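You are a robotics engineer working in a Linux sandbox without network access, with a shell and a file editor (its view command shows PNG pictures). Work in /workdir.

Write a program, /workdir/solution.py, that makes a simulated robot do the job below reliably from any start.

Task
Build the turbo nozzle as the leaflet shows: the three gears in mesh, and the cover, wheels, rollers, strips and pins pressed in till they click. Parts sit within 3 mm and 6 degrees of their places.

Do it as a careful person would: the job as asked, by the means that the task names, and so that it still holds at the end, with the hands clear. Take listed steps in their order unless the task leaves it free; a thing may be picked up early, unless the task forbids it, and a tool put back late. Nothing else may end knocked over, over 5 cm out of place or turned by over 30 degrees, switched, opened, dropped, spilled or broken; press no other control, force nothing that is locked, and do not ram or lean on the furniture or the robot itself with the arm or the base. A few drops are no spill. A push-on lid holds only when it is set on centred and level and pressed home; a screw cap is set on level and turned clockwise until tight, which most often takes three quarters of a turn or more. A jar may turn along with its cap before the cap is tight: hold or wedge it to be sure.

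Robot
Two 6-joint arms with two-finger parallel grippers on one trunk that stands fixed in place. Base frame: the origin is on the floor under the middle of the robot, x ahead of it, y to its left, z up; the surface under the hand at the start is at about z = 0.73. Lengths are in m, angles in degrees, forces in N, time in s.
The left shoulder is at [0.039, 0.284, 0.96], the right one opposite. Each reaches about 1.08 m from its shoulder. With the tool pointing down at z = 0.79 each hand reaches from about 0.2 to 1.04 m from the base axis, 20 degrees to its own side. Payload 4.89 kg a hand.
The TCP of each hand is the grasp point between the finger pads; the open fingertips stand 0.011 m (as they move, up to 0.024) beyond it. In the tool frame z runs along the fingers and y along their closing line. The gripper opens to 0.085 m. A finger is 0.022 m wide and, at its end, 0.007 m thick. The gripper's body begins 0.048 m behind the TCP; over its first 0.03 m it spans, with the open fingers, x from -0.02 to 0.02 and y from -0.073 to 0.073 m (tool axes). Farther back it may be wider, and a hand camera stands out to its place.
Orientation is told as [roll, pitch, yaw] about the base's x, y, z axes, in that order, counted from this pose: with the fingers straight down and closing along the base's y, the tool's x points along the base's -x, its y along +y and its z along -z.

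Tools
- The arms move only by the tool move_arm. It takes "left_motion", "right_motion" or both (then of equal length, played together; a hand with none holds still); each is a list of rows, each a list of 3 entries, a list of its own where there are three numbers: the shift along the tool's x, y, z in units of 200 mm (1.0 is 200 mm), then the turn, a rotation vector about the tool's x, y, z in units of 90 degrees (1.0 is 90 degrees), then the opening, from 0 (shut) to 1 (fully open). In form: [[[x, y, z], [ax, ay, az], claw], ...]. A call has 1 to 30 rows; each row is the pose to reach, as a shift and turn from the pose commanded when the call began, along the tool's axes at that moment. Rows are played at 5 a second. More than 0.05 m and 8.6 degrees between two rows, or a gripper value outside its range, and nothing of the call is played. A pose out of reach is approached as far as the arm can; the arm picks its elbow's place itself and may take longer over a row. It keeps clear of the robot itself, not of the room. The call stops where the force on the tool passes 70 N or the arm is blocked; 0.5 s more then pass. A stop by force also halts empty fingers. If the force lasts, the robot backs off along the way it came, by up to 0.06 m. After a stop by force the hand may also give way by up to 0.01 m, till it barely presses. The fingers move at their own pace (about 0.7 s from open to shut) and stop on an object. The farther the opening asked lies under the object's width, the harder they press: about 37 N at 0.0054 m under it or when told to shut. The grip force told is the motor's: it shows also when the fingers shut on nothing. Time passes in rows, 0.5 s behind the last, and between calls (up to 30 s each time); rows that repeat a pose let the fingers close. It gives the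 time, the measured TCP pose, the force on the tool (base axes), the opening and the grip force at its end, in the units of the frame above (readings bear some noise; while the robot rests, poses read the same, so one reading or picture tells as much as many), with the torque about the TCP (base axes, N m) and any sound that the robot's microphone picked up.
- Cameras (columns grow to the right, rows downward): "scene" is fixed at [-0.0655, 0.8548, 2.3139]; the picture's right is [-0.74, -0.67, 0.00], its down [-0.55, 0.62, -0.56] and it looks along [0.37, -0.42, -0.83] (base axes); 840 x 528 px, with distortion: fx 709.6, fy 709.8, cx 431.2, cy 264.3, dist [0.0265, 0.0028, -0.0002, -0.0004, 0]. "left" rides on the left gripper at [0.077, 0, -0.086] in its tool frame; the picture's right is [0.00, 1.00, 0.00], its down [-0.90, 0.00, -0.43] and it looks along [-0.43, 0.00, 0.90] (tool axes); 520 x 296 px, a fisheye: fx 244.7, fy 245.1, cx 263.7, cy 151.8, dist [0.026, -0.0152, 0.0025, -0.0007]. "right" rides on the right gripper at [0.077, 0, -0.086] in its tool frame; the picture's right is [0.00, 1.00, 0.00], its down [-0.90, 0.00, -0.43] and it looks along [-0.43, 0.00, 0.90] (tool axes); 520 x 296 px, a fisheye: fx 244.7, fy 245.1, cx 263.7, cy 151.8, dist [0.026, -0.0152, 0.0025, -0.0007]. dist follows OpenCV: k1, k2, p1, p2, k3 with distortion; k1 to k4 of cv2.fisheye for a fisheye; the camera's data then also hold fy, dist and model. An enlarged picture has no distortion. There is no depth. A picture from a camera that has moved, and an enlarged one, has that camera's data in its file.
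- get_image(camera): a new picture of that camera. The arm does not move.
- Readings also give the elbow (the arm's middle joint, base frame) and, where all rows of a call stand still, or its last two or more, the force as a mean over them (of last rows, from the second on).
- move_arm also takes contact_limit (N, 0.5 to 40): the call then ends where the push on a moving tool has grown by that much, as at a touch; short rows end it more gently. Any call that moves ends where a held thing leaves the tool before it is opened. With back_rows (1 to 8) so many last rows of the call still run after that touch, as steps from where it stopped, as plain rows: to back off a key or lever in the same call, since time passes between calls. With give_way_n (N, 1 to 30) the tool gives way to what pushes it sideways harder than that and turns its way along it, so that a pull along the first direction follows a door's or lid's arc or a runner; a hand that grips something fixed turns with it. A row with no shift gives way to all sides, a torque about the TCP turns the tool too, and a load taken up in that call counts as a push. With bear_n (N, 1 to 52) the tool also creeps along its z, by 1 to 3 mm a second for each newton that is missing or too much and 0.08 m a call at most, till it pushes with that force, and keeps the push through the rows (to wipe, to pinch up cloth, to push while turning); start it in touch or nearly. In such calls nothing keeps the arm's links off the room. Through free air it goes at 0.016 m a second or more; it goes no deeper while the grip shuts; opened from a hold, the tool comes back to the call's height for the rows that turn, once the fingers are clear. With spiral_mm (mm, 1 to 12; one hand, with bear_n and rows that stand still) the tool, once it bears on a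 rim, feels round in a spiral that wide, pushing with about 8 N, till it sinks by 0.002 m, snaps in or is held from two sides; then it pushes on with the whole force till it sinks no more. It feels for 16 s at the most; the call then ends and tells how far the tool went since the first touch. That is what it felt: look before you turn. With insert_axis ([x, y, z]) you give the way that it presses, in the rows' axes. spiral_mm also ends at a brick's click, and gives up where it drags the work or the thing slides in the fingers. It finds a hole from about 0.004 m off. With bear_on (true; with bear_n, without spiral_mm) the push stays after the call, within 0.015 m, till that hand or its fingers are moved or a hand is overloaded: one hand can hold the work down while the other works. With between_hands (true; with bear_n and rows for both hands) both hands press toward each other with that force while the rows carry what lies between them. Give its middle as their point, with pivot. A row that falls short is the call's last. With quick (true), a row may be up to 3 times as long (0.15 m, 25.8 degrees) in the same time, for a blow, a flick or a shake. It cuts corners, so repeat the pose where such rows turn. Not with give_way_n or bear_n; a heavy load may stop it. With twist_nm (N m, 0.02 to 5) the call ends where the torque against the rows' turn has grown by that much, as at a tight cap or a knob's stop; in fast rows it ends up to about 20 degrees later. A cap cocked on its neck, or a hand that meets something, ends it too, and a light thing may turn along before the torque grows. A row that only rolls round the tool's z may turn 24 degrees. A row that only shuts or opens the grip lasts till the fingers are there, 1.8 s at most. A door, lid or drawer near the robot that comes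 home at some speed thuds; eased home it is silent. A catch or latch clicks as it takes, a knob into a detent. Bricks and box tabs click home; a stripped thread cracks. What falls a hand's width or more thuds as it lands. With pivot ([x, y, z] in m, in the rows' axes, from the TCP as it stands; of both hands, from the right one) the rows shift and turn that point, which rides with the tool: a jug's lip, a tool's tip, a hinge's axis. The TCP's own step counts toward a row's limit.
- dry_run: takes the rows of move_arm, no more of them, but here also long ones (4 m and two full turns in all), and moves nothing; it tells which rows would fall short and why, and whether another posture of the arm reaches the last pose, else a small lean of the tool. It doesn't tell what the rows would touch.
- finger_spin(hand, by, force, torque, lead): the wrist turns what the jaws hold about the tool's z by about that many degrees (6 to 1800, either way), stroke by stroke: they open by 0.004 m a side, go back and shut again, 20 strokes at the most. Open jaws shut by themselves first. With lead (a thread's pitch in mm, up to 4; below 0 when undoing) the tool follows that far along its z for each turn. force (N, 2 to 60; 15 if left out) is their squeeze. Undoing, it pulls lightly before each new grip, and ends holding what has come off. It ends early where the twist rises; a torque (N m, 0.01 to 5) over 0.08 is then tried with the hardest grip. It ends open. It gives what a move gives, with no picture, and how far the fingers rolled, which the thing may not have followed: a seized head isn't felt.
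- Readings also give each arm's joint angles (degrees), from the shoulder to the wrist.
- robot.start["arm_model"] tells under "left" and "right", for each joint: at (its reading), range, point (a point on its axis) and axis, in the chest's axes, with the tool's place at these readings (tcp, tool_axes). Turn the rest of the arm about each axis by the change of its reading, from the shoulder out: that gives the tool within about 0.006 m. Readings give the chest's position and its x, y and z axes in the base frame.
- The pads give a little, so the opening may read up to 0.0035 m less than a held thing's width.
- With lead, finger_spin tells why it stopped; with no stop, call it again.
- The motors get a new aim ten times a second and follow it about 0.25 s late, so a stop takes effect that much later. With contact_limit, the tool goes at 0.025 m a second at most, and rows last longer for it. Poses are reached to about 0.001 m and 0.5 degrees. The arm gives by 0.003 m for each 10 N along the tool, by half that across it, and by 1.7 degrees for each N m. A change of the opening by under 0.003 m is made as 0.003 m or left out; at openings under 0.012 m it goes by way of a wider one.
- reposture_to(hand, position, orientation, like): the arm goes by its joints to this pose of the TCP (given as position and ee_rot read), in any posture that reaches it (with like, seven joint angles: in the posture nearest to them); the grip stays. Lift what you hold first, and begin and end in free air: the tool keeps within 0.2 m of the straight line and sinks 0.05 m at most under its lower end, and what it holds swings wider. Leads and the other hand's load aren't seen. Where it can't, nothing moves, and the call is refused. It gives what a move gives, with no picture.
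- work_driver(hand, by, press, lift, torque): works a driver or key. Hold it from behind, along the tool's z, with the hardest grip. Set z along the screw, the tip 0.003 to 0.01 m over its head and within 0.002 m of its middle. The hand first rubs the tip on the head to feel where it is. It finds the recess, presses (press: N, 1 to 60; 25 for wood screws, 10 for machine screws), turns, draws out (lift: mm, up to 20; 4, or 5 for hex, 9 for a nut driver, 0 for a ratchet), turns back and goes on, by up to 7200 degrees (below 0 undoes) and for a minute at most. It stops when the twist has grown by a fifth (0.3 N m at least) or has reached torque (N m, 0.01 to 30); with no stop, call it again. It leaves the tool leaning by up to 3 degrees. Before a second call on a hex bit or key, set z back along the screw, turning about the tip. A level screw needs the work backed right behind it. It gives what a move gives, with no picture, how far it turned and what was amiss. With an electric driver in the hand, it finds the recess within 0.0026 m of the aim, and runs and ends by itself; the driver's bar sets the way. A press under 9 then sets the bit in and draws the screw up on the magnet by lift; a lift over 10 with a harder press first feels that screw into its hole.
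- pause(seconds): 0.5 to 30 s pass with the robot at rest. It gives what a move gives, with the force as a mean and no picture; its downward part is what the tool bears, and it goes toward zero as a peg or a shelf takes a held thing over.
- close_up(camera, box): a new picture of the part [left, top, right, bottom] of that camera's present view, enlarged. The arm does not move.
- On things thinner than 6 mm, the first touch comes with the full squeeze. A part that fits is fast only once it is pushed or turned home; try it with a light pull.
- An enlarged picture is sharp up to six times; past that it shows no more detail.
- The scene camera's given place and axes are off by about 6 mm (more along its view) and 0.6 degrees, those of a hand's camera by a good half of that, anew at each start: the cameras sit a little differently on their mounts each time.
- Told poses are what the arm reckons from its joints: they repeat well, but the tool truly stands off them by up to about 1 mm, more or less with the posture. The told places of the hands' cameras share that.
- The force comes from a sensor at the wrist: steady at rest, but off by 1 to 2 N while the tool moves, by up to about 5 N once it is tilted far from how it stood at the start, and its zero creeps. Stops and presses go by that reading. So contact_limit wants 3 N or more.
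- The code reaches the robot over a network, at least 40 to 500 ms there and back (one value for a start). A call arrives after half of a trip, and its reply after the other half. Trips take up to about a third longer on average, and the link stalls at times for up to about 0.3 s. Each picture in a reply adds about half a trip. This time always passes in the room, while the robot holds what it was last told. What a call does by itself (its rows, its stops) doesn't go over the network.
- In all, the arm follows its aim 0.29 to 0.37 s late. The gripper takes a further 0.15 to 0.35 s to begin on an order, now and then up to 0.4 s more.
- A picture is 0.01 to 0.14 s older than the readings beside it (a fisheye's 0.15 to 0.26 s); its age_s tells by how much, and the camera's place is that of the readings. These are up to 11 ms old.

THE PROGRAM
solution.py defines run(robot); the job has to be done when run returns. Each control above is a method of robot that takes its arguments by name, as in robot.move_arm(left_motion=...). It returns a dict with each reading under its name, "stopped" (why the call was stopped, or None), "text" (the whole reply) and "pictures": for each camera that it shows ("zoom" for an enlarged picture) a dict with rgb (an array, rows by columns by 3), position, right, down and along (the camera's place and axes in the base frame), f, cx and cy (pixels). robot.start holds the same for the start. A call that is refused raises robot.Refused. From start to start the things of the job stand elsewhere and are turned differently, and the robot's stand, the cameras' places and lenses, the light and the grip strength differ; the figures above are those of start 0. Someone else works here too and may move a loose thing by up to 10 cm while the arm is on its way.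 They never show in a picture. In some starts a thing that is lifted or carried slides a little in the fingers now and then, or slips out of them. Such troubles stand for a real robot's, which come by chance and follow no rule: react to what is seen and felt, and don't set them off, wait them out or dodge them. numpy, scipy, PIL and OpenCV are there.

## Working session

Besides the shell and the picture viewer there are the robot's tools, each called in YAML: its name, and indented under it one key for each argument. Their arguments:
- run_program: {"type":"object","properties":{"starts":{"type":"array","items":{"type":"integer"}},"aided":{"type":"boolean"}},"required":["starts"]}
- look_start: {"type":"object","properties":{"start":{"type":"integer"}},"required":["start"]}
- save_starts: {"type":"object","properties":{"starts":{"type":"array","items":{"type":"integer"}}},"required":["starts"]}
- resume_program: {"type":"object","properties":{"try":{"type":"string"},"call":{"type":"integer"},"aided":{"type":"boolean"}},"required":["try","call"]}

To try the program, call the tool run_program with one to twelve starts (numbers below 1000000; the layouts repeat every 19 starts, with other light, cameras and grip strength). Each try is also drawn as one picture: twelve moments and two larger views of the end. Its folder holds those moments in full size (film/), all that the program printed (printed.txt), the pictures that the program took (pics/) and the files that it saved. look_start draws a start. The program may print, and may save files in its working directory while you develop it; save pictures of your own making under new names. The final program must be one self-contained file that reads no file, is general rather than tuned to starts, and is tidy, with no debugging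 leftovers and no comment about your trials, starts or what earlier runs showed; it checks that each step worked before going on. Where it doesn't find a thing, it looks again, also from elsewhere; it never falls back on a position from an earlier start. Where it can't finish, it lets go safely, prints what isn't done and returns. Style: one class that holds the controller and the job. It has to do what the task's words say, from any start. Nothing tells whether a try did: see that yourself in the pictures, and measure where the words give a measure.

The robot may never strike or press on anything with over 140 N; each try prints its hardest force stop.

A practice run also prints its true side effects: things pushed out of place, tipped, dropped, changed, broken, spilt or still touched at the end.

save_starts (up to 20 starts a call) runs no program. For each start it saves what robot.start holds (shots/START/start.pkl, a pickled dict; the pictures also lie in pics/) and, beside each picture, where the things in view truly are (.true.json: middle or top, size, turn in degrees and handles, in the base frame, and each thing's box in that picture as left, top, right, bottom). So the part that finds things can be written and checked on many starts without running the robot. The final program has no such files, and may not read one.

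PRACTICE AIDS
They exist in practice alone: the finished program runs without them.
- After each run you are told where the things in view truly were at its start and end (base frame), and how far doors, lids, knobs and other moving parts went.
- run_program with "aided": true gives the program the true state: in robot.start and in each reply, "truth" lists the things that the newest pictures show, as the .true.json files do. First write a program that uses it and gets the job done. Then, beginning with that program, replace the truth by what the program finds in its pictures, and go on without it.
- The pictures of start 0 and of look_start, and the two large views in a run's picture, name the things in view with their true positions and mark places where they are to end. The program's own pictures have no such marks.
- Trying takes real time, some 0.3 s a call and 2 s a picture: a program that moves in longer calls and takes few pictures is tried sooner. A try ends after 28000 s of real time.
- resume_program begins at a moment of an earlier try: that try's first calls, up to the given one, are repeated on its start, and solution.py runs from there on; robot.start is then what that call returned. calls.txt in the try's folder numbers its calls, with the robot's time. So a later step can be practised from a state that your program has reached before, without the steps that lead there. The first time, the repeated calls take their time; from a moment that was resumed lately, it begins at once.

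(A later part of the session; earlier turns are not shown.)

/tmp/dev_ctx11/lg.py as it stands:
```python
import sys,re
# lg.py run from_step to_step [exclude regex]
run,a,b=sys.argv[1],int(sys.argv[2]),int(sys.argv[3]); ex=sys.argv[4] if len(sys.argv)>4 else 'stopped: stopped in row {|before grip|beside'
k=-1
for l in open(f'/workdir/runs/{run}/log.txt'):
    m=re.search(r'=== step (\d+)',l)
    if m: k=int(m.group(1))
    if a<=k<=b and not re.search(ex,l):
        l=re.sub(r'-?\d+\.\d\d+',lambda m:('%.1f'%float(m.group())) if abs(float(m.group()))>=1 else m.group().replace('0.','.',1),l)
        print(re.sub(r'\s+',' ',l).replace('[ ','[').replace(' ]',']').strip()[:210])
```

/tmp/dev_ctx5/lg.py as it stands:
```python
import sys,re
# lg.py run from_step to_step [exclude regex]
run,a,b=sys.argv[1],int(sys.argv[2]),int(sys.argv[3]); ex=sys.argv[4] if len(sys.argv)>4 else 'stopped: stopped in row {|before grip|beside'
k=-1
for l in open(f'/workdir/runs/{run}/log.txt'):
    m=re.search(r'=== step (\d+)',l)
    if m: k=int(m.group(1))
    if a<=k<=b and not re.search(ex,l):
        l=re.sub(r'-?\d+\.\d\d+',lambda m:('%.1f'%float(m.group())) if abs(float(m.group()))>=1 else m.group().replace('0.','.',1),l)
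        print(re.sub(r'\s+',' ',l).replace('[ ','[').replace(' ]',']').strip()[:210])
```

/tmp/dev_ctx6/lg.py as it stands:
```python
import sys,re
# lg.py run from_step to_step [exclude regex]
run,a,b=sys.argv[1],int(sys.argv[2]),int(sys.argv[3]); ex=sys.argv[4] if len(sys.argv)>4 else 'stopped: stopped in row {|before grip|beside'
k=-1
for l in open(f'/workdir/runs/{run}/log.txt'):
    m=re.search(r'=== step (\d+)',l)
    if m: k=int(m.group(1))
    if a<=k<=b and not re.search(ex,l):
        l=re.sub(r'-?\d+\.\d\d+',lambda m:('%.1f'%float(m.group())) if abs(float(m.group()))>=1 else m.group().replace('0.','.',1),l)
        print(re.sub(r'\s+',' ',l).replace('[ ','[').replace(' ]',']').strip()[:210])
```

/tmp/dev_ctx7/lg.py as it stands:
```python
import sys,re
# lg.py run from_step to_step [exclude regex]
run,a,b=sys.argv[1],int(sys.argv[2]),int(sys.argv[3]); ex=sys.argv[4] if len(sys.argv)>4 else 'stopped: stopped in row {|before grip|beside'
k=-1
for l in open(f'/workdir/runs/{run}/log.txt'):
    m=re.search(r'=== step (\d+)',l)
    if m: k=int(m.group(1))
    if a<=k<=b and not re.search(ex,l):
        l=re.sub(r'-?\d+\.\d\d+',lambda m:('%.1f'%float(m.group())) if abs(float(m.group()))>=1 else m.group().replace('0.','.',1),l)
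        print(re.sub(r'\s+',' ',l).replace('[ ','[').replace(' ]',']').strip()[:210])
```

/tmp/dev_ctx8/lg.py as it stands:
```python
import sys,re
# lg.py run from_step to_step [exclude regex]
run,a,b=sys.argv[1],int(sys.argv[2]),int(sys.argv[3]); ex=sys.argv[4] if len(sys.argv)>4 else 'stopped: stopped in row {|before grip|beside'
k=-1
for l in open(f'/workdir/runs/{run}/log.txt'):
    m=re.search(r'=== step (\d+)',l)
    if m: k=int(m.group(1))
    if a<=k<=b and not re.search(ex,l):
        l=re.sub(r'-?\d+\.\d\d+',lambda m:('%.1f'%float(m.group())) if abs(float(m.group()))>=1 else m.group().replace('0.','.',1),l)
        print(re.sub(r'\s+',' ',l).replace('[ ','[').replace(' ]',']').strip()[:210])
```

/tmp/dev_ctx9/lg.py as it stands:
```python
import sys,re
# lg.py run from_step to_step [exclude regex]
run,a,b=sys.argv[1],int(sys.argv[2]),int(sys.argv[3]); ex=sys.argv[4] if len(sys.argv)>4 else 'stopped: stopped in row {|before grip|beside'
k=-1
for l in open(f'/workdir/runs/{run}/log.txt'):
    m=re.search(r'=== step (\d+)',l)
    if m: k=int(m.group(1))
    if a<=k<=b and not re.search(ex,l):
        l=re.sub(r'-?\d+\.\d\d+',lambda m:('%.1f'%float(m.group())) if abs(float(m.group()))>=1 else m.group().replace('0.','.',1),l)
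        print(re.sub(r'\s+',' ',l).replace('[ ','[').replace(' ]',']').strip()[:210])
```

run_program:
  starts: [2040,3000,3001,3002,3003,3004,3005,3006,3007,3008,3009,3010]

```text
start 2040: the program ran to its end; ended at 932 s after 424 calls; force stops 0; side effects: none; picture: runs/036_start2040/film.png
truly, at the start (base frame, m): white bearing block middle [0.602, 0.236, 0.759], turned -12.0 degrees; white bearing block middle [0.474, 0.345, 0.743], turned 87.0 degrees; brush roll middle [0.825, 0.34, 0.756], turned -20.0 degrees; idler gear middle [0.68, 0.406, 0.755], turned 141.0 degrees; yellow turbine middle [0.69, 0.248, 0.764], turned -90.0 degrees; nozzle sole middle [0.77, -0.195, 0.755], turned -90.0 degrees; large rear wheel middle [0.69, -0.16, 0.763], turned -90.0 degrees; small blue roller middle [0.769, -0.006, 0.751], turned -63.0 degrees; bristle strip middle [0.619, -0.264, 0.748], turned -10.0 degrees; red lock pin middle [0.704, -0.334, 0.751], turned 12.0 degrees; large rear wheel middle [0.499, -0.119, 0.742], turned -180.0 degrees; small blue roller middle [0.477, -0.018, 0.739], turned 178.0 degrees; bristle strip middle [0.599, -0.365, 0.746], turned -164.0 degrees; red lock pin middle [0.645, -0.221, 0.751], turned 40.0 degrees; clear turbine cover middle [0.502, 0.425, 0.754], turned -151.0 degrees; nozzle housing middle [0.639, 0.04, 0.763], turned -90.0 degrees
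truly, at the end (base frame, m): white bearing block middle [0.591, -0.057, 0.763], turned -90.0 degrees; white bearing block middle [0.591, 0.138, 0.763], turned -90.0 degrees; brush roll middle [0.591, 0.041, 0.768], turned -90.0 degrees; idler gear middle [0.622, 0.007, 0.768], turned 90.0 degrees; yellow turbine middle [0.644, 0.033, 0.768], turned -90.0 degrees; nozzle sole middle [0.591, 0.041, 0.773], turned -90.0 degrees; large rear wheel middle [0.662, -0.047, 0.77], turned -90.0 degrees; small blue roller middle [0.552, 0.121, 0.779], turned 90.0 degrees; bristle strip middle [0.628, -0.051, 0.771], turned -90.0 degrees; red lock pin middle [0.592, -0.081, 0.767], turned -72.0 degrees; large rear wheel middle [0.661, 0.129, 0.77], turned -90.0 degrees; small blue roller middle [0.553, -0.039, 0.779], turned -90.0 degrees; bristle strip middle [0.627, 0.133, 0.771], turned 90.0 degrees; red lock pin middle [0.591, 0.163, 0.767], turned 111.0 degrees; clear turbine cover middle [0.647, 0.041, 0.777], turned -90.0 degrees
The turbo nozzle is built.

start 3000: the program ran to its end; ended at 875 s after 422 calls; force stops 0; side effects: none; picture: runs/036_start3000/film.png
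truly, at the start (base frame, m): white bearing block middle [0.74, 0.237, 0.759], turned 157.0 degrees; white bearing block middle [0.627, 0.273, 0.759], turned -133.0 degrees; brush roll middle [0.87, 0.21, 0.761], turned -90.0 degrees; idler gear middle [0.824, 0.289, 0.755], turned 17.0 degrees; yellow turbine middle [0.79, 0.147, 0.764], turned -90.0 degrees; nozzle sole middle [0.87, -0.295, 0.755], turned -90.0 degrees; large rear wheel middle [0.895, -0.126, 0.753], turned -31.0 degrees; small blue roller middle [0.743, -0.228, 0.751], turned 166.0 degrees; bristle strip middle [0.669, -0.25, 0.748], turned -133.0 degrees; red lock pin middle [0.744, -0.442, 0.751], turned 12.0 degrees; large rear wheel middle [0.768, -0.301, 0.753], turned -31.0 degrees; small blue roller middle [0.601, -0.265, 0.739], turned -85.0 degrees; bristle strip middle [0.586, -0.445, 0.742], turned 156.0 degrees; red lock pin middle [0.695, -0.326, 0.751], turned 24.0 degrees; clear turbine cover middle [0.667, 0.121, 0.758], turned 0.0 degrees; nozzle housing middle [0.739, -0.06, 0.763], turned -90.0 degrees
truly, at the end (base frame, m): white bearing block middle [0.693, 0.037, 0.763], turned 90.0 degrees; white bearing block middle [0.693, -0.157, 0.763], turned -90.0 degrees; brush roll middle [0.693, -0.06, 0.768], turned -90.0 degrees; idler gear middle [0.724, -0.094, 0.768], turned 90.0 degrees; yellow turbine middle [0.745, -0.068, 0.768], turned -90.0 degrees; nozzle sole middle [0.692, -0.06, 0.773], turned -90.0 degrees; large rear wheel middle [0.763, -0.148, 0.77], turned 90.0 degrees; small blue roller middle [0.654, -0.14, 0.779], turned -90.0 degrees; bristle strip middle [0.729, 0.032, 0.771], turned -90.0 degrees; red lock pin middle [0.693, 0.062, 0.767], turned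 120.0 degrees; large rear wheel middle [0.763, 0.028, 0.77], turned -90.0 degrees; small blue roller middle [0.654, 0.02, 0.779], turned -90.0 degrees; bristle strip middle [0.729, -0.152, 0.771], turned 90.0 degrees; red lock pin middle [0.693, -0.182, 0.767], turned -58.0 degrees; clear turbine cover middle [0.748, -0.06, 0.777], turned -90.0 degrees
The turbo nozzle is built.

start 3001: the program ran to its end; ended at 985 s after 443 calls; force stops 0; side effects: none; picture: runs/036_start3001/film.png
truly, at the start (base frame, m): white bearing block middle [0.653, 0.38, 0.736], turned 53.0 degrees; white bearing block middle [0.734, 0.217, 0.759], turned -87.0 degrees; brush roll middle [0.87, 0.21, 0.761], turned -90.0 degrees; idler gear middle [0.783, 0.334, 0.755], turned -66.0 degrees; yellow turbine middle [0.71, 0.146, 0.762], turned 103.0 degrees; nozzle sole middle [0.87, -0.295, 0.755], turned -90.0 degrees; large rear wheel middle [0.766, -0.237, 0.753], turned -174.0 degrees; small blue roller middle [0.72, -0.26, 0.754], turned -90.0 degrees; bristle strip middle [0.635, -0.262, 0.748], turned -125.0 degrees; red lock pin middle [0.698, -0.303, 0.751], turned 103.0 degrees; large rear wheel middle [0.76, -0.468, 0.744], turned -90.0 degrees; small blue roller middle [0.574, -0.195, 0.739], turned -30.0 degrees; bristle strip middle [0.516, -0.359, 0.736], turned -56.0 degrees; red lock pin middle [0.754, -0.424, 0.751], turned -128.0 degrees; clear turbine cover middle [0.591, 0.26, 0.753], turned -93.0 degrees; nozzle housing middle [0.739, -0.06, 0.763], turned -90.0 degrees
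truly, at the end (base frame, m): white bearing block middle [0.692, 0.038, 0.763], turned 90.0 degrees; white bearing block middle [0.693, -0.157, 0.763], turned -90.0 degrees; brush roll middle [0.693, -0.059, 0.768], turned -90.0 degrees; idler gear middle [0.723, -0.093, 0.768], turned -90.0 degrees; yellow turbine middle [0.745, -0.068, 0.768], turned -90.0 degrees; nozzle sole middle [0.692, -0.06, 0.773], turned -90.0 degrees; large rear wheel middle [0.762, 0.029, 0.77], turned -90.0 degrees; small blue roller middle [0.653, 0.021, 0.779], turned -90.0 degrees; bristle strip middle [0.729, -0.151, 0.771], turned -90.0 degrees; red lock pin middle [0.693, -0.181, 0.767], turned -95.0 degrees; large rear wheel middle [0.763, -0.147, 0.77], turned -90.0 degrees; small blue roller middle [0.654, -0.139, 0.779], turned 90.0 degrees; bristle strip middle [0.728, 0.033, 0.771], turned 90.0 degrees; red lock pin middle [0.692, 0.063, 0.767], turned 118.0 degrees; clear turbine cover middle [0.748, -0.059, 0.777], turned -90.0 degrees
The turbo nozzle is built.

start 3002: the program ran to its end; ended at 1079 s after 453 calls; force stops 0; side effects: none; picture: runs/036_start3002/film.png
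truly, at the start (base frame, m): white bearing block middle [0.587, 0.433, 0.759], turned -54.0 degrees; white bearing block middle [0.504, 0.358, 0.747], turned -161.0 degrees; brush roll middle [0.925, 0.405, 0.746], turned -78.0 degrees; idler gear middle [0.654, 0.344, 0.755], turned 116.0 degrees; yellow turbine middle [0.69, 0.247, 0.764], turned -90.0 degrees; nozzle sole middle [0.77, -0.195, 0.755], turned -90.0 degrees; large rear wheel middle [0.782, 0.006, 0.753], turned -157.0 degrees; small blue roller middle [0.64, -0.136, 0.751], turned 40.0 degrees; bristle strip middle [0.499, -0.011, 0.743], turned -125.0 degrees; red lock pin middle [0.491, -0.165, 0.746], turned 169.0 degrees; large rear wheel middle [0.661, -0.24, 0.753], turned -157.0 degrees; small blue roller middle [0.599, -0.217, 0.751], turned 95.0 degrees; bristle strip middle [0.582, -0.337, 0.748], turned 94.0 degrees; red lock pin middle [0.649, -0.344, 0.751], turned 58.0 degrees; clear turbine cover middle [0.511, 0.261, 0.755], turned 167.0 degrees; nozzle housing middle [0.639, 0.04, 0.763], turned -90.0 degrees
truly, at the end (base frame, m): white bearing block middle [0.593, -0.057, 0.763], turned -90.0 degrees; white bearing block middle [0.591, 0.138, 0.763], turned -90.0 degrees; brush roll middle [0.592, 0.041, 0.768], turned -90.0 degrees; idler gear middle [0.623, 0.007, 0.768], turned 90.0 degrees; yellow turbine middle [0.644, 0.033, 0.768], turned -90.0 degrees; nozzle sole middle [0.592, 0.04, 0.773], turned -90.0 degrees; large rear wheel middle [0.662, 0.129, 0.77], turned 90.0 degrees; small blue roller middle [0.553, 0.121, 0.779], turned 90.0 degrees; bristle strip middle [0.628, -0.051, 0.771], turned -90.0 degrees; red lock pin middle [0.593, -0.081, 0.767],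 turned -113.0 degrees; large rear wheel middle [0.662, -0.047, 0.77], turned 90.0 degrees; small blue roller middle [0.553, -0.039, 0.779], turned 90.0 degrees; bristle strip middle [0.628, 0.133, 0.771], turned 90.0 degrees; red lock pin middle [0.592, 0.163, 0.767], turned 109.0 degrees; clear turbine cover middle [0.647, 0.041, 0.777], turned -90.0 degrees
The turbo nozzle is built.

start 3003: the program ran to its end; ended at 1032 s after 497 calls; force stops 0; side effects: none; picture: runs/036_start3003/film.png
truly, at the start (base frame, m): white bearing block middle [0.523, 0.379, 0.759], turned 115.0 degrees; white bearing block middle [0.556, 0.316, 0.759], turned -7.0 degrees; brush roll middle [0.77, 0.26, 0.761], turned -90.0 degrees; idler gear middle [0.719, 0.335, 0.755], turned -19.0 degrees; yellow turbine middle [0.69, 0.198, 0.764], turned -90.0 degrees; nozzle sole middle [0.77, -0.245, 0.755], turned -90.0 degrees; large rear wheel middle [0.778, -0.019, 0.753], turned -83.0 degrees; small blue roller middle [0.66, -0.208, 0.751], turned 60.0 degrees; bristle strip middle [0.528, -0.246, 0.748], turned -166.0 degrees; red lock pin middle [0.704, -0.405, 0.751], turned 29.0 degrees; large rear wheel middle [0.708, -0.309, 0.753], turned -83.0 degrees; small blue roller middle [0.601, -0.18, 0.751], turned 107.0 degrees; bristle strip middle [0.597, -0.435, 0.742], turned -41.0 degrees; red lock pin middle [0.632, -0.329, 0.751], turned -137.0 degrees; clear turbine cover middle [0.502, 0.22, 0.754], turned 29.0 degrees; nozzle housing middle [0.639, -0.01, 0.763], turned -90.0 degrees
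truly, at the end (base frame, m): white bearing block middle [0.592, 0.088, 0.763], turned 90.0 degrees; white bearing block middle [0.593, -0.106, 0.763], turned -90.0 degrees; brush roll middle [0.593, -0.009, 0.768], turned -90.0 degrees; idler gear middle [0.623, -0.044, 0.768], turned -90.0 degrees; yellow turbine middle [0.644, -0.017, 0.768], turned -90.0 degrees; nozzle sole middle [0.592, -0.01, 0.773], turned -90.0 degrees; large rear wheel middle [0.662, 0.079, 0.77], turned -90.0 degrees; small blue roller middle [0.553, -0.089, 0.779], turned -90.0 degrees; bristle strip middle [0.628, 0.083, 0.771], turned 90.0 degrees; red lock pin middle [0.592, 0.113, 0.767], turned 116.0 degrees; large rear wheel middle [0.662, -0.097, 0.77], turned -90.0 degrees; small blue roller middle [0.553, 0.071, 0.779], turned -90.0 degrees; bristle strip middle [0.628, -0.101, 0.771], turned 90.0 degrees; red lock pin middle [0.592, -0.131, 0.767], turned -79.0 degrees; clear turbine cover middle [0.647, -0.009, 0.777], turned -90.0 degrees
The turbo nozzle is built.

start 3004: the program ran to its end; ended at 933 s after 440 calls; force stops 0; side effects: none; picture: runs/036_start3004/film.png
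truly, at the start (base frame, m): white bearing block middle [0.578, 0.285, 0.759], turned -73.0 degrees; white bearing block middle [0.592, 0.358, 0.747], turned -37.0 degrees; brush roll middle [0.72, 0.21, 0.761], turned -90.0 degrees; idler gear middle [0.633, 0.305, 0.755], turned -25.0 degrees; yellow turbine middle [0.598, 0.13, 0.762], turned 163.0 degrees; nozzle sole middle [0.72, -0.295, 0.755], turned -90.0 degrees; large rear wheel middle [0.609, -0.266, 0.753], turned 179.0 degrees; small blue roller middle [0.733, -0.098, 0.751], turned 97.0 degrees; bristle strip middle [0.46, -0.231, 0.747], turned 148.0 degrees; red lock pin middle [0.704, -0.464, 0.751], turned 16.0 degrees; large rear wheel middle [0.534, -0.301, 0.753], turned 179.0 degrees; small blue roller middle [0.442, -0.303, 0.739], turned 76.0 degrees; bristle strip middle [0.428, -0.46, 0.736], turned -103.0 degrees; red lock pin middle [0.809, -0.384, 0.739], turned -90.0 degrees; clear turbine cover middle [0.502, 0.151, 0.758], turned -113.0 degrees; nozzle housing middle [0.589, -0.06, 0.763], turned -90.0 degrees
truly, at the end (base frame, m): white bearing block middle [0.543, -0.157, 0.763], turned -90.0 degrees; white bearing block middle [0.542, 0.038, 0.763], turned -90.0 degrees; brush roll middle [0.543, -0.059, 0.768], turned -90.0 degrees; idler gear middle [0.573, -0.093, 0.768], turned -90.0 degrees; yellow turbine middle [0.595, -0.067, 0.768], turned -90.0 degrees; nozzle sole middle [0.542, -0.06, 0.773], turned -90.0 degrees; large rear wheel middle [0.612, -0.147, 0.77], turned -90.0 degrees; small blue roller middle [0.503, 0.021, 0.779], turned 90.0 degrees; bristle strip middle [0.578, 0.033, 0.771], turned 90.0 degrees; red lock pin middle [0.542, 0.063, 0.767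], turned 110.0 degrees; large rear wheel middle [0.612, 0.029, 0.77], turned -90.0 degrees; small blue roller middle [0.503, -0.139, 0.779], turned -90.0 degrees; bristle strip middle [0.578, -0.151, 0.771], turned -90.0 degrees; red lock pin middle [0.542, -0.181, 0.767], turned -100.0 degrees; clear turbine cover middle [0.597, -0.059, 0.777], turned -90.0 degrees
The turbo nozzle is built.

start 3005: the program ran to its end; ended at 1137 s after 520 calls; force stops 0; side effects: none; picture: runs/036_start3005/film.png
truly, at the start (base frame, m): white bearing block middle [0.451, 0.127, 0.747], turned 92.0 degrees; white bearing block middle [0.441, 0.196, 0.736], turned 7.0 degrees; brush roll middle [0.72, 0.21, 0.761], turned -90.0 degrees; idler gear middle [0.616, 0.28, 0.755], turned -84.0 degrees; yellow turbine middle [0.64, 0.148, 0.764], turned -90.0 degrees; nozzle sole middle [0.711, -0.37, 0.755], turned -85.0 degrees; large rear wheel middle [0.749, -0.123, 0.753], turned -142.0 degrees; small blue roller middle [0.594, -0.232, 0.751], turned -90.0 degrees; bristle strip middle [0.471, -0.278, 0.748], turned -124.0 degrees; red lock pin middle [0.532, -0.264, 0.751], turned -129.0 degrees; large rear wheel middle [0.595, -0.375, 0.753], turned -142.0 degrees; small blue roller middle [0.608, -0.29, 0.751], turned 106.0 degrees; bristle strip middle [0.479, -0.456, 0.748], turned -12.0 degrees; red lock pin middle [0.599, -0.481, 0.739], turned -71.0 degrees; clear turbine cover middle [0.482, 0.268, 0.758], turned -118.0 degrees; nozzle housing middle [0.589, -0.06, 0.763], turned -90.0 degrees
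truly, at the end (base frame, m): white bearing block middle [0.542, -0.155, 0.763], turned 90.0 degrees; white bearing block middle [0.542, 0.039, 0.763], turned 90.0 degrees; brush roll middle [0.542, -0.058, 0.768], turned -90.0 degrees; idler gear middle [0.572, -0.092, 0.768], turned -90.0 degrees; yellow turbine middle [0.594, -0.066, 0.768], turned -90.0 degrees; nozzle sole middle [0.542, -0.058, 0.773], turned -90.0 degrees; large rear wheel middle [0.612, -0.146, 0.77], turned 90.0 degrees; small blue roller middle [0.503, 0.022, 0.779], turned 90.0 degrees; bristle strip middle [0.578, -0.15, 0.771], turned 90.0 degrees; red lock pin middle [0.542, 0.064, 0.767], turned 98.0 degrees; large rear wheel middle [0.612, 0.03, 0.77], turned 90.0 degrees; small blue roller middle [0.503, -0.138, 0.779], turned -90.0 degrees; bristle strip middle [0.578, 0.034, 0.771], turned 90.0 degrees; red lock pin middle [0.542, -0.18, 0.767], turned -172.0 degrees; clear turbine cover middle [0.597, -0.058, 0.777], turned -90.0 degrees
The turbo nozzle is built.

start 3006: the program ran to its end; ended at 1223 s after 522 calls; force stops 0; side effects: none; picture: runs/036_start3006/film.png
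truly, at the start (base frame, m): white bearing block middle [0.562, 0.176, 0.759], turned -151.0 degrees; white bearing block middle [0.583, 0.407, 0.747], turned -25.0 degrees; brush roll middle [0.766, 0.28, 0.757], turned -179.0 degrees; idler gear middle [0.407, 0.027, 0.739], turned 17.0 degrees; yellow turbine middle [0.64, 0.197, 0.764], turned -90.0 degrees; nozzle sole middle [0.72, -0.245, 0.755], turned -90.0 degrees; large rear wheel middle [0.614, -0.188, 0.753], turned -5.0 degrees; small blue roller middle [0.729, 0.089, 0.751], turned -10.0 degrees; bristle strip middle [0.521, -0.219, 0.748], turned -78.0 degrees; red lock pin middle [0.61, -0.274, 0.751], turned 144.0 degrees; large rear wheel middle [0.59, -0.399, 0.753], turned -5.0 degrees; small blue roller middle [0.663, -0.301, 0.751], turned -175.0 degrees; bristle strip middle [0.396, -0.348, 0.736], turned -7.0 degrees; red lock pin middle [0.46, -0.217, 0.743], turned -162.0 degrees; clear turbine cover middle [0.547, 0.262, 0.758], turned 47.0 degrees; nozzle housing middle [0.589, -0.01, 0.763], turned -90.0 degrees
truly, at the end (base frame, m): white bearing block middle [0.541, -0.107, 0.763], turned 90.0 degrees; white bearing block middle [0.541, 0.088, 0.763], turned -90.0 degrees; brush roll middle [0.541, -0.01, 0.768], turned -90.0 degrees; idler gear middle [0.572, -0.044, 0.768], turned -90.0 degrees; yellow turbine middle [0.594, -0.017, 0.768], turned -90.0 degrees; nozzle sole middle [0.542, -0.009, 0.773], turned -90.0 degrees; large rear wheel middle [0.611, -0.098, 0.77], turned 90.0 degrees; small blue roller middle [0.502, -0.089, 0.779], turned -90.0 degrees; bristle strip middle [0.578, 0.083, 0.771], turned -90.0 degrees; red lock pin middle [0.541, -0.131, 0.767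], turned -108.0 degrees; large rear wheel middle [0.612, 0.078, 0.77], turned -90.0 degrees; small blue roller middle [0.503, 0.071, 0.779], turned 90.0 degrees; bristle strip middle [0.577, -0.101, 0.771], turned -90.0 degrees; red lock pin middle [0.542, 0.113, 0.767], turned 100.0 degrees; clear turbine cover middle [0.597, -0.01, 0.777], turned -90.0 degrees
The turbo nozzle is built.

start 3007: the program ran to its end; ended at 1122 s after 448 calls; force stops 0; side effects: none; picture: runs/036_start3007/film.png
truly, at the start (base frame, m): white bearing block middle [0.577, 0.411, 0.759], turned -2.0 degrees; white bearing block middle [0.616, 0.401, 0.759], turned 140.0 degrees; brush roll middle [0.82, 0.31, 0.761], turned -90.0 degrees; idler gear middle [0.556, 0.106, 0.743], turned -151.0 degrees; yellow turbine middle [0.74, 0.248, 0.764], turned -90.0 degrees; nozzle sole middle [0.82, -0.195, 0.755], turned -90.0 degrees; large rear wheel middle [0.74, -0.16, 0.763], turned -90.0 degrees; small blue roller middle [0.685, -0.16, 0.751], turned 14.0 degrees; bristle strip middle [0.603, -0.175, 0.759], turned -90.0 degrees; red lock pin middle [0.714, -0.207, 0.751], turned -18.0 degrees; large rear wheel middle [0.703, -0.307, 0.753], turned -160.0 degrees; small blue roller middle [0.67, -0.23, 0.754], turned -90.0 degrees; bristle strip middle [0.566, -0.304, 0.748], turned -57.0 degrees; red lock pin middle [0.541, -0.152, 0.746], turned -176.0 degrees; clear turbine cover middle [0.533, 0.263, 0.754], turned -57.0 degrees; nozzle housing middle [0.689, 0.04, 0.763], turned -90.0 degrees
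truly, at the end (base frame, m): white bearing block middle [0.642, 0.138, 0.763], turned -90.0 degrees; white bearing block middle [0.642, -0.056, 0.763], turned 90.0 degrees; brush roll middle [0.642, 0.042, 0.768], turned -90.0 degrees; idler gear middle [0.672, 0.007, 0.768], turned -90.0 degrees; yellow turbine middle [0.694, 0.033, 0.768], turned -90.0 degrees; nozzle sole middle [0.642, 0.041, 0.773], turned -90.0 degrees; large rear wheel middle [0.712, -0.047, 0.77], turned -90.0 degrees; small blue roller middle [0.603, 0.121, 0.779], turned -90.0 degrees; bristle strip middle [0.678, 0.133, 0.771], turned -90.0 degrees; red lock pin middle [0.642, 0.163, 0.767], turned 124.0 degrees; large rear wheel middle [0.712, 0.129, 0.77], turned 90.0 degrees; small blue roller middle [0.603, -0.039, 0.779], turned -90.0 degrees; bristle strip middle [0.678, -0.051, 0.771], turned 90.0 degrees; red lock pin middle [0.642, -0.081, 0.767], turned -141.0 degrees; clear turbine cover middle [0.697, 0.041, 0.777], turned -90.0 degrees
The turbo nozzle is built.

start 3008: the program ran to its end; ended at 910 s after 432 calls; force stops 0; side effects: none; picture: runs/036_start3008/film.png
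truly, at the start (base frame, m): white bearing block middle [0.588, 0.306, 0.759], turned 100.0 degrees; white bearing block middle [0.687, 0.239, 0.759], turned -45.0 degrees; brush roll middle [0.82, 0.21, 0.761], turned -90.0 degrees; idler gear middle [0.787, 0.452, 0.743], turned 1.0 degrees; yellow turbine middle [0.71, 0.135, 0.762], turned 84.0 degrees; nozzle sole middle [0.82, -0.295, 0.755], turned -90.0 degrees; large rear wheel middle [0.829, -0.122, 0.753], turned -90.0 degrees; small blue roller middle [0.67, -0.26, 0.754], turned -90.0 degrees; bristle strip middle [0.706, -0.332, 0.748], turned 103.0 degrees; red lock pin middle [0.77, -0.394, 0.751], turned 77.0 degrees; large rear wheel middle [0.717, -0.48, 0.741], turned -34.0 degrees; small blue roller middle [0.767, -0.442, 0.751], turned -90.0 degrees; bristle strip middle [0.628, -0.457, 0.748], turned 116.0 degrees; red lock pin middle [0.641, -0.321, 0.751], turned 132.0 degrees; clear turbine cover middle [0.58, 0.157, 0.756], turned 24.0 degrees; nozzle housing middle [0.689, -0.06, 0.763], turned -90.0 degrees
truly, at the end (base frame, m): white bearing block middle [0.642, -0.156, 0.763], turned 90.0 degrees; white bearing block middle [0.642, 0.038, 0.763], turned -90.0 degrees; brush roll middle [0.643, -0.059, 0.768], turned -90.0 degrees; idler gear middle [0.673, -0.093, 0.768], turned -90.0 degrees; yellow turbine middle [0.695, -0.067, 0.768], turned -90.0 degrees; nozzle sole middle [0.643, -0.059, 0.773], turned -90.0 degrees; large rear wheel middle [0.713, 0.029, 0.77], turned 90.0 degrees; small blue roller middle [0.604, 0.021, 0.779], turned -90.0 degrees; bristle strip middle [0.679, -0.151, 0.771], turned -90.0 degrees; red lock pin middle [0.643, 0.063, 0.767], turned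 121.0 degrees; large rear wheel middle [0.713, -0.147, 0.77], turned 90.0 degrees; small blue roller middle [0.604, -0.139, 0.779], turned 90.0 degrees; bristle strip middle [0.679, 0.033, 0.771], turned 90.0 degrees; red lock pin middle [0.643, -0.181, 0.767], turned -70.0 degrees; clear turbine cover middle [0.698, -0.059, 0.777], turned -90.0 degrees
The turbo nozzle is built.

start 3009: the program ran to its end; ended at 988 s after 442 calls; force stops 0; side effects: none; picture: runs/036_start3009/film.png
truly, at the start (base frame, m): white bearing block middle [0.602, 0.236, 0.759], turned -12.0 degrees; white bearing block middle [0.474, 0.345, 0.743], turned 87.0 degrees; brush roll middle [0.825, 0.34, 0.756], turned -20.0 degrees; idler gear middle [0.68, 0.406, 0.755], turned 141.0 degrees; yellow turbine middle [0.69, 0.248, 0.764], turned -90.0 degrees; nozzle sole middle [0.77, -0.195, 0.755], turned -90.0 degrees; large rear wheel middle [0.69, -0.16, 0.763], turned -90.0 degrees; small blue roller middle [0.769, -0.006, 0.751], turned -63.0 degrees; bristle strip middle [0.619, -0.264, 0.748], turned -10.0 degrees; red lock pin middle [0.704, -0.334, 0.751], turned 12.0 degrees; large rear wheel middle [0.499, -0.119, 0.742], turned -180.0 degrees; small blue roller middle [0.477, -0.018, 0.739], turned 178.0 degrees; bristle strip middle [0.599, -0.365, 0.746], turned -164.0 degrees; red lock pin middle [0.645, -0.221, 0.751], turned 40.0 degrees; clear turbine cover middle [0.502, 0.425, 0.754], turned -151.0 degrees; nozzle housing middle [0.639, 0.04, 0.763], turned -90.0 degrees
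truly, at the end (base frame, m): white bearing block middle [0.592, -0.056, 0.763], turned -90.0 degrees; white bearing block middle [0.592, 0.138, 0.763], turned -91.0 degrees; brush roll middle [0.592, 0.041, 0.768], turned -90.0 degrees; idler gear middle [0.623, 0.007, 0.768], turned 90.0 degrees; yellow turbine middle [0.644, 0.033, 0.768], turned -90.0 degrees; nozzle sole middle [0.592, 0.041, 0.773], turned -90.0 degrees; large rear wheel middle [0.662, -0.047, 0.77], turned -90.0 degrees; small blue roller middle [0.553, 0.121, 0.779], turned 90.0 degrees; bristle strip middle [0.628, 0.133, 0.771], turned -90.0 degrees; red lock pin middle [0.593, -0.081, 0.767], turned -86.0 degrees; large rear wheel middle [0.662, 0.129, 0.77], turned -90.0 degrees; small blue roller middle [0.553, -0.039, 0.779], turned -90.0 degrees; bristle strip middle [0.628, -0.051, 0.771], turned 90.0 degrees; red lock pin middle [0.592, 0.163, 0.767], turned 107.0 degrees; clear turbine cover middle [0.647, 0.041, 0.777], turned -90.0 degrees
The turbo nozzle is built.

start 3010: the program ran to its end; ended at 784 s after 391 calls; force stops 0; side effects: none; picture: runs/036_start3010/film.png
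truly, at the start (base frame, m): white bearing block middle [0.665, 0.15, 0.759], turned 12.0 degrees; white bearing block middle [0.577, 0.112, 0.736], turned 179.0 degrees; brush roll middle [0.928, 0.256, 0.755], turned 157.0 degrees; idler gear middle [0.816, 0.334, 0.755], turned 145.0 degrees; yellow turbine middle [0.763, 0.16, 0.762], turned -81.0 degrees; nozzle sole middle [0.87, -0.295, 0.755], turned -90.0 degrees; large rear wheel middle [0.79, -0.26, 0.763], turned -90.0 degrees; small blue roller middle [0.723, -0.227, 0.751], turned 82.0 degrees; bristle strip middle [0.769, -0.44, 0.748], turned 166.0 degrees; red lock pin middle [0.641, -0.307, 0.751], turned -134.0 degrees; large rear wheel middle [0.79, -0.33, 0.763], turned -90.0 degrees; small blue roller middle [0.754, -0.362, 0.751], turned 0.0 degrees; bristle strip middle [0.621, -0.456, 0.748], turned 88.0 degrees; red lock pin middle [0.598, -0.223, 0.739], turned -140.0 degrees; clear turbine cover middle [0.637, 0.272, 0.758], turned 90.0 degrees; nozzle housing middle [0.739, -0.06, 0.763], turned -90.0 degrees
truly, at the end (base frame, m): white bearing block middle [0.692, -0.157, 0.763], turned 90.0 degrees; white bearing block middle [0.692, 0.038, 0.763], turned -90.0 degrees; brush roll middle [0.691, -0.059, 0.768], turned -90.0 degrees; idler gear middle [0.723, -0.094, 0.768], turned 90.0 degrees; yellow turbine middle [0.744, -0.067, 0.768], turned -90.0 degrees; nozzle sole middle [0.692, -0.06, 0.773], turned -90.0 degrees; large rear wheel middle [0.762, -0.147, 0.77], turned -90.0 degrees; small blue roller middle [0.653, 0.021, 0.779], turned 90.0 degrees; bristle strip middle [0.728, -0.151, 0.771], turned 90.0 degrees; red lock pin middle [0.692, -0.181, 0.767], turned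 -86.0 degrees; large rear wheel middle [0.762, 0.029, 0.77], turned -90.0 degrees; small blue roller middle [0.653, -0.139, 0.779], turned 90.0 degrees; bristle strip middle [0.728, 0.033, 0.771], turned 90.0 degrees; red lock pin middle [0.692, 0.063, 0.767], turned 84.0 degrees; clear turbine cover middle [0.747, -0.059, 0.777], turned -90.0 degrees
The turbo nozzle is built.
```

```bash
cd /workdir; python3 dev/st.py 036; grep -h uneven runs/036_*/log.txt | awk '{printf "%.0f/%.0f ",$3,$4}'; echo; grep -c "" runs/036_*/log.txt | tr '\n' ' ' | sed 's/runs.036_start//g; s/.log.txt//g'
```

```text
2040 3:F~~ 4:F~ 5:?.F 8:v~F 9:v~F
3000 8:v~F 9:vF~2
3001 2:FCAF 3:F~ 13:F2
3002 3:F~ 9:vF~
3003 2:Fm?.F 4:F~ 6:F~A~F 8:v~DL.v~F 9:vv~F 14:vF~ls^~l
3004 8:v~F 9:vvvF 14:Fhl
3005 0:vDNvvF 2:F~ 3:F~ 5:Fm?.F 9:v~F~~hl^~hl^A~F 10:vDL.vF
3006 0:F~ 1:FDL..F 4:FDDL.F 5:FDL..F 10:vDL.vF 12:FDL.F
3007 2:FCAF~ 4:Flh 5:Fm?.F
3008 4:F~~
3009 3:F~~ 4:Fhl^hl^~ 5:?.F 14:Fhl
3010 14:Fhl
16/71 6/26 4/160 5/153 11/142 2/212 9/93 5/209 140/3 5/148 13/178 3/151 3/116 10/197 14/203 4/214 3/147 9/95 6/145 6/152 5/154 4/188 9/155 4/150 8/145 7/110 9/105 10/38 6/156 3/297 5/200 
2040:264 3000:260 3001:273 3002:276 3003:306 3004:271 3005:324 3006:310 3007:276 3008:264 3009:289 3010:244 
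```

```bash
cd /workdir; python3 dev/lg.py 036_start3005 0 0 | cut -c1-150 | head -40; grep -l "uneven 14[0-9]\|uneven 139" runs/036*/log.txt; python3 dev/lg.py 036_start3009 5 5 | cut -c1-170 | head -12;  python3 dev/lg.py 036_start3001 2 2 | cut -c1-150 | head -12
```

```text
100 === step 0 bearing block call 44 real 296 cpu 43
108 uneven 10.0 196.7
108 inspect bearing block -> bearing block [-100.4 255.1 -5.2] [-.01 1. -.01] 1.1 .66 .87 1.1 pic 22
108 plan left VIA c18.6 w26 15/ 1> 15/ 0 open 38 33 to [-10. 210. 5.5] tip [0. 5.2 -4.5] pic 22
136 stopped: stopped in row 2 (left hand): the held thing left the tool; the commanded pose is now the measured one {} [.46 -.69 3.0 -.08 -0.1 .15]
136 gripped 26 .00 27.0 [.03 -.31 7.0] [.51 -.79 3.2 -.11 -.14 0.2]
145 uneven 13.6 203.2
145 inspect bearing block -> bearing block [-97.2 260.0 -6.5] [0. 1. .01] 1.2 .81 .83 -.25 pic 25
145 plan NONE
165 inspect cover -> cover [-59.5 327.7 14.8] [.01 .01 1.] 1.1 .68 .86 -1.0 pic 27
172 way round [-.06 -.62 -.86 -.79]
172 plan left VIA c0.6 w52 7/ 0> 8/ 0 open 64 59 to [-190. 330. 3.4] tip [0. -.58 10.5] pic 29
182 gripped 52.0 51.9 33.5 [-.24 0.1 .34] [.15 -.27 .24 .07 .01 .04]
184 in hand [-.11 -.14 -.01 .08 -.13 .14] .77 129 pic 31
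193 in hand [.03 .25 .04 -.08 .27 -.24] .77 129 pic 32
197 touch [.95 -0.2 -.55 -.05 .08 -.01] [-0.3 -0.5 0.]
205 uneven 3.7 214.3
205 inspect bearing block -> bearing block [-97.2 260.0 -5.9] [-.01 1. .02] 1.2 .80 .84 .16 pic 34
205 plan left VIA c13.0 w26 -14/ 0>-15/ 0 open 34 33 to [0. 260. 5.5] tip [0. 1.7 9.8] pic 34
226 gripped 26 26.0 33.8 [-0.1 -.04 -.08] [.07 .39 .07 0.2 .04 -.07]
228 in hand [.35 -.19 .37 -.11 -.17 -.81] .78 173 pic 36
234 in hand [.28 .15 -.46 .04 -0. .14] .74 174 pic 37
238 touch [.69 -.12 -.13 -.05 .06 -.09] [-0.2 -0.2 0.6]
247 uneven 3.1 146.8
247 inspect bearing block -> bearing block [1.2 260.8 4.7] [-.02 1. -0.] 1.2 .79 .81 -1.1 pic 39
247 plan left final c5.9 w26 53/ 1>-38/ 0 open 38 33 to [0. 97. 20.] tip [0. -4.5 5.9] pic 39
260 gripped 26 26.0 34.3 [-1.4 -.06 -1.] [-.03 -.02 -0.1 -.24 -.02 -.06]
262 in hand [-.09 -0.3 .68 .82 -.08 -.22] .61 129 pic 41
272 in hand [.06 0.2 -.29 -0.3 .59 -0.2] .84 125 pic 42
272 housing here [-1.1 .08 .25 -.03 .02 .02] .55 1197
279 touch [.08 -.32 -0.1 0.2 -.11 0.2] F [-0.2 -0. 0.9] at w 26.0
281 housing here [-1.1 .49 .39 .01 .02 -.04] .57 1163
281 seated [.28 .04 -.27 .64 -.07 -.13] .78 173 off .53 pic 43
runs/036_start3002/log.txt
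362 === step 5 cover call 163 real 1182 cpu 68
371 inspect cover -> cover [-114.6 426.7 22.5] [.99 -.05 .09] .10 .20 .25 5.7 pic 59
375 scan [-88.8 387.1] [('cover', [-98.0, 476.0, 3.0], 1.3)] pic 60
382 inspect cover -> cover [-97.7 475.8 2.5] [-0. .01 1.] 1.2 .73 .88 -1.6 pic 62
388 way round [.01 -.53 -.89 -.87]
388 plan left final c0.5 w52 -1/ 0> 0/ 0 open 64 59 to [55. 0. 32.9] tip [0. 0. 10.9] pic 64
399 gripped 52.0 52.0 39.5 [.16 .01 .43] [.09 -.45 .31 -.02 -.05 .26]
401 in hand [.19 .02 .33 -.26 1.1 -.26] .76 149 pic 66
408 in hand [-.25 -.02 0.1 -.16 0.1 -.08] .78 147 pic 67
408 housing here [-.36 -.26 .38 -.02 .02 .12] .62 658
415 touch [0.4 -.01 1.1 -.09 .06 -.08] F [0.5 -0.2 1.2] at w 52.0
417 heard: snap
180 === step 2 idler gear call 82 real 536 cpu 41
188 inspect idler gear -> idler gear [92.0 393.5 11.4] [.05 -.01 1.] .90 .63 .52 -.00 pic 34
188 plan left final c1.3 w8 1/ 1> 0/ 0 open 20 15 to [30.6 -34. 25.] tip [0. 0. 6.5] pic 34
198 gripped 8.0 8.1 43.7 [-.42 -0.4 .49] [-.41 -.01 0.2 -.03 -.01 .09]
200 in hand [-.24 .06 1.2 .07 -0. -.17] .80 30 pic 36
207 in hand [.62 -.09 3.2 -.01 -0. .11] .79 26 pic 37
207 housing here [-.38 -.23 .22 -.07 -.01 -.07] .66 654
207 NOT CLEAR with this hold
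209 LAY ASIDE [10. 330. 11.4]
216 in hand [-.91 -.04 -2.9 0.1 -0. .06] .89 29 pic 38
219 touch [0.4 .33 1.9 .15 .06 -.16] [-0.4 -0.4 1.1]
226 inspect idler gear -> idler gear [11.4 330.3 11.4] [-.04 -.01 1.] .84 .60 .49 .04 pic 40
```

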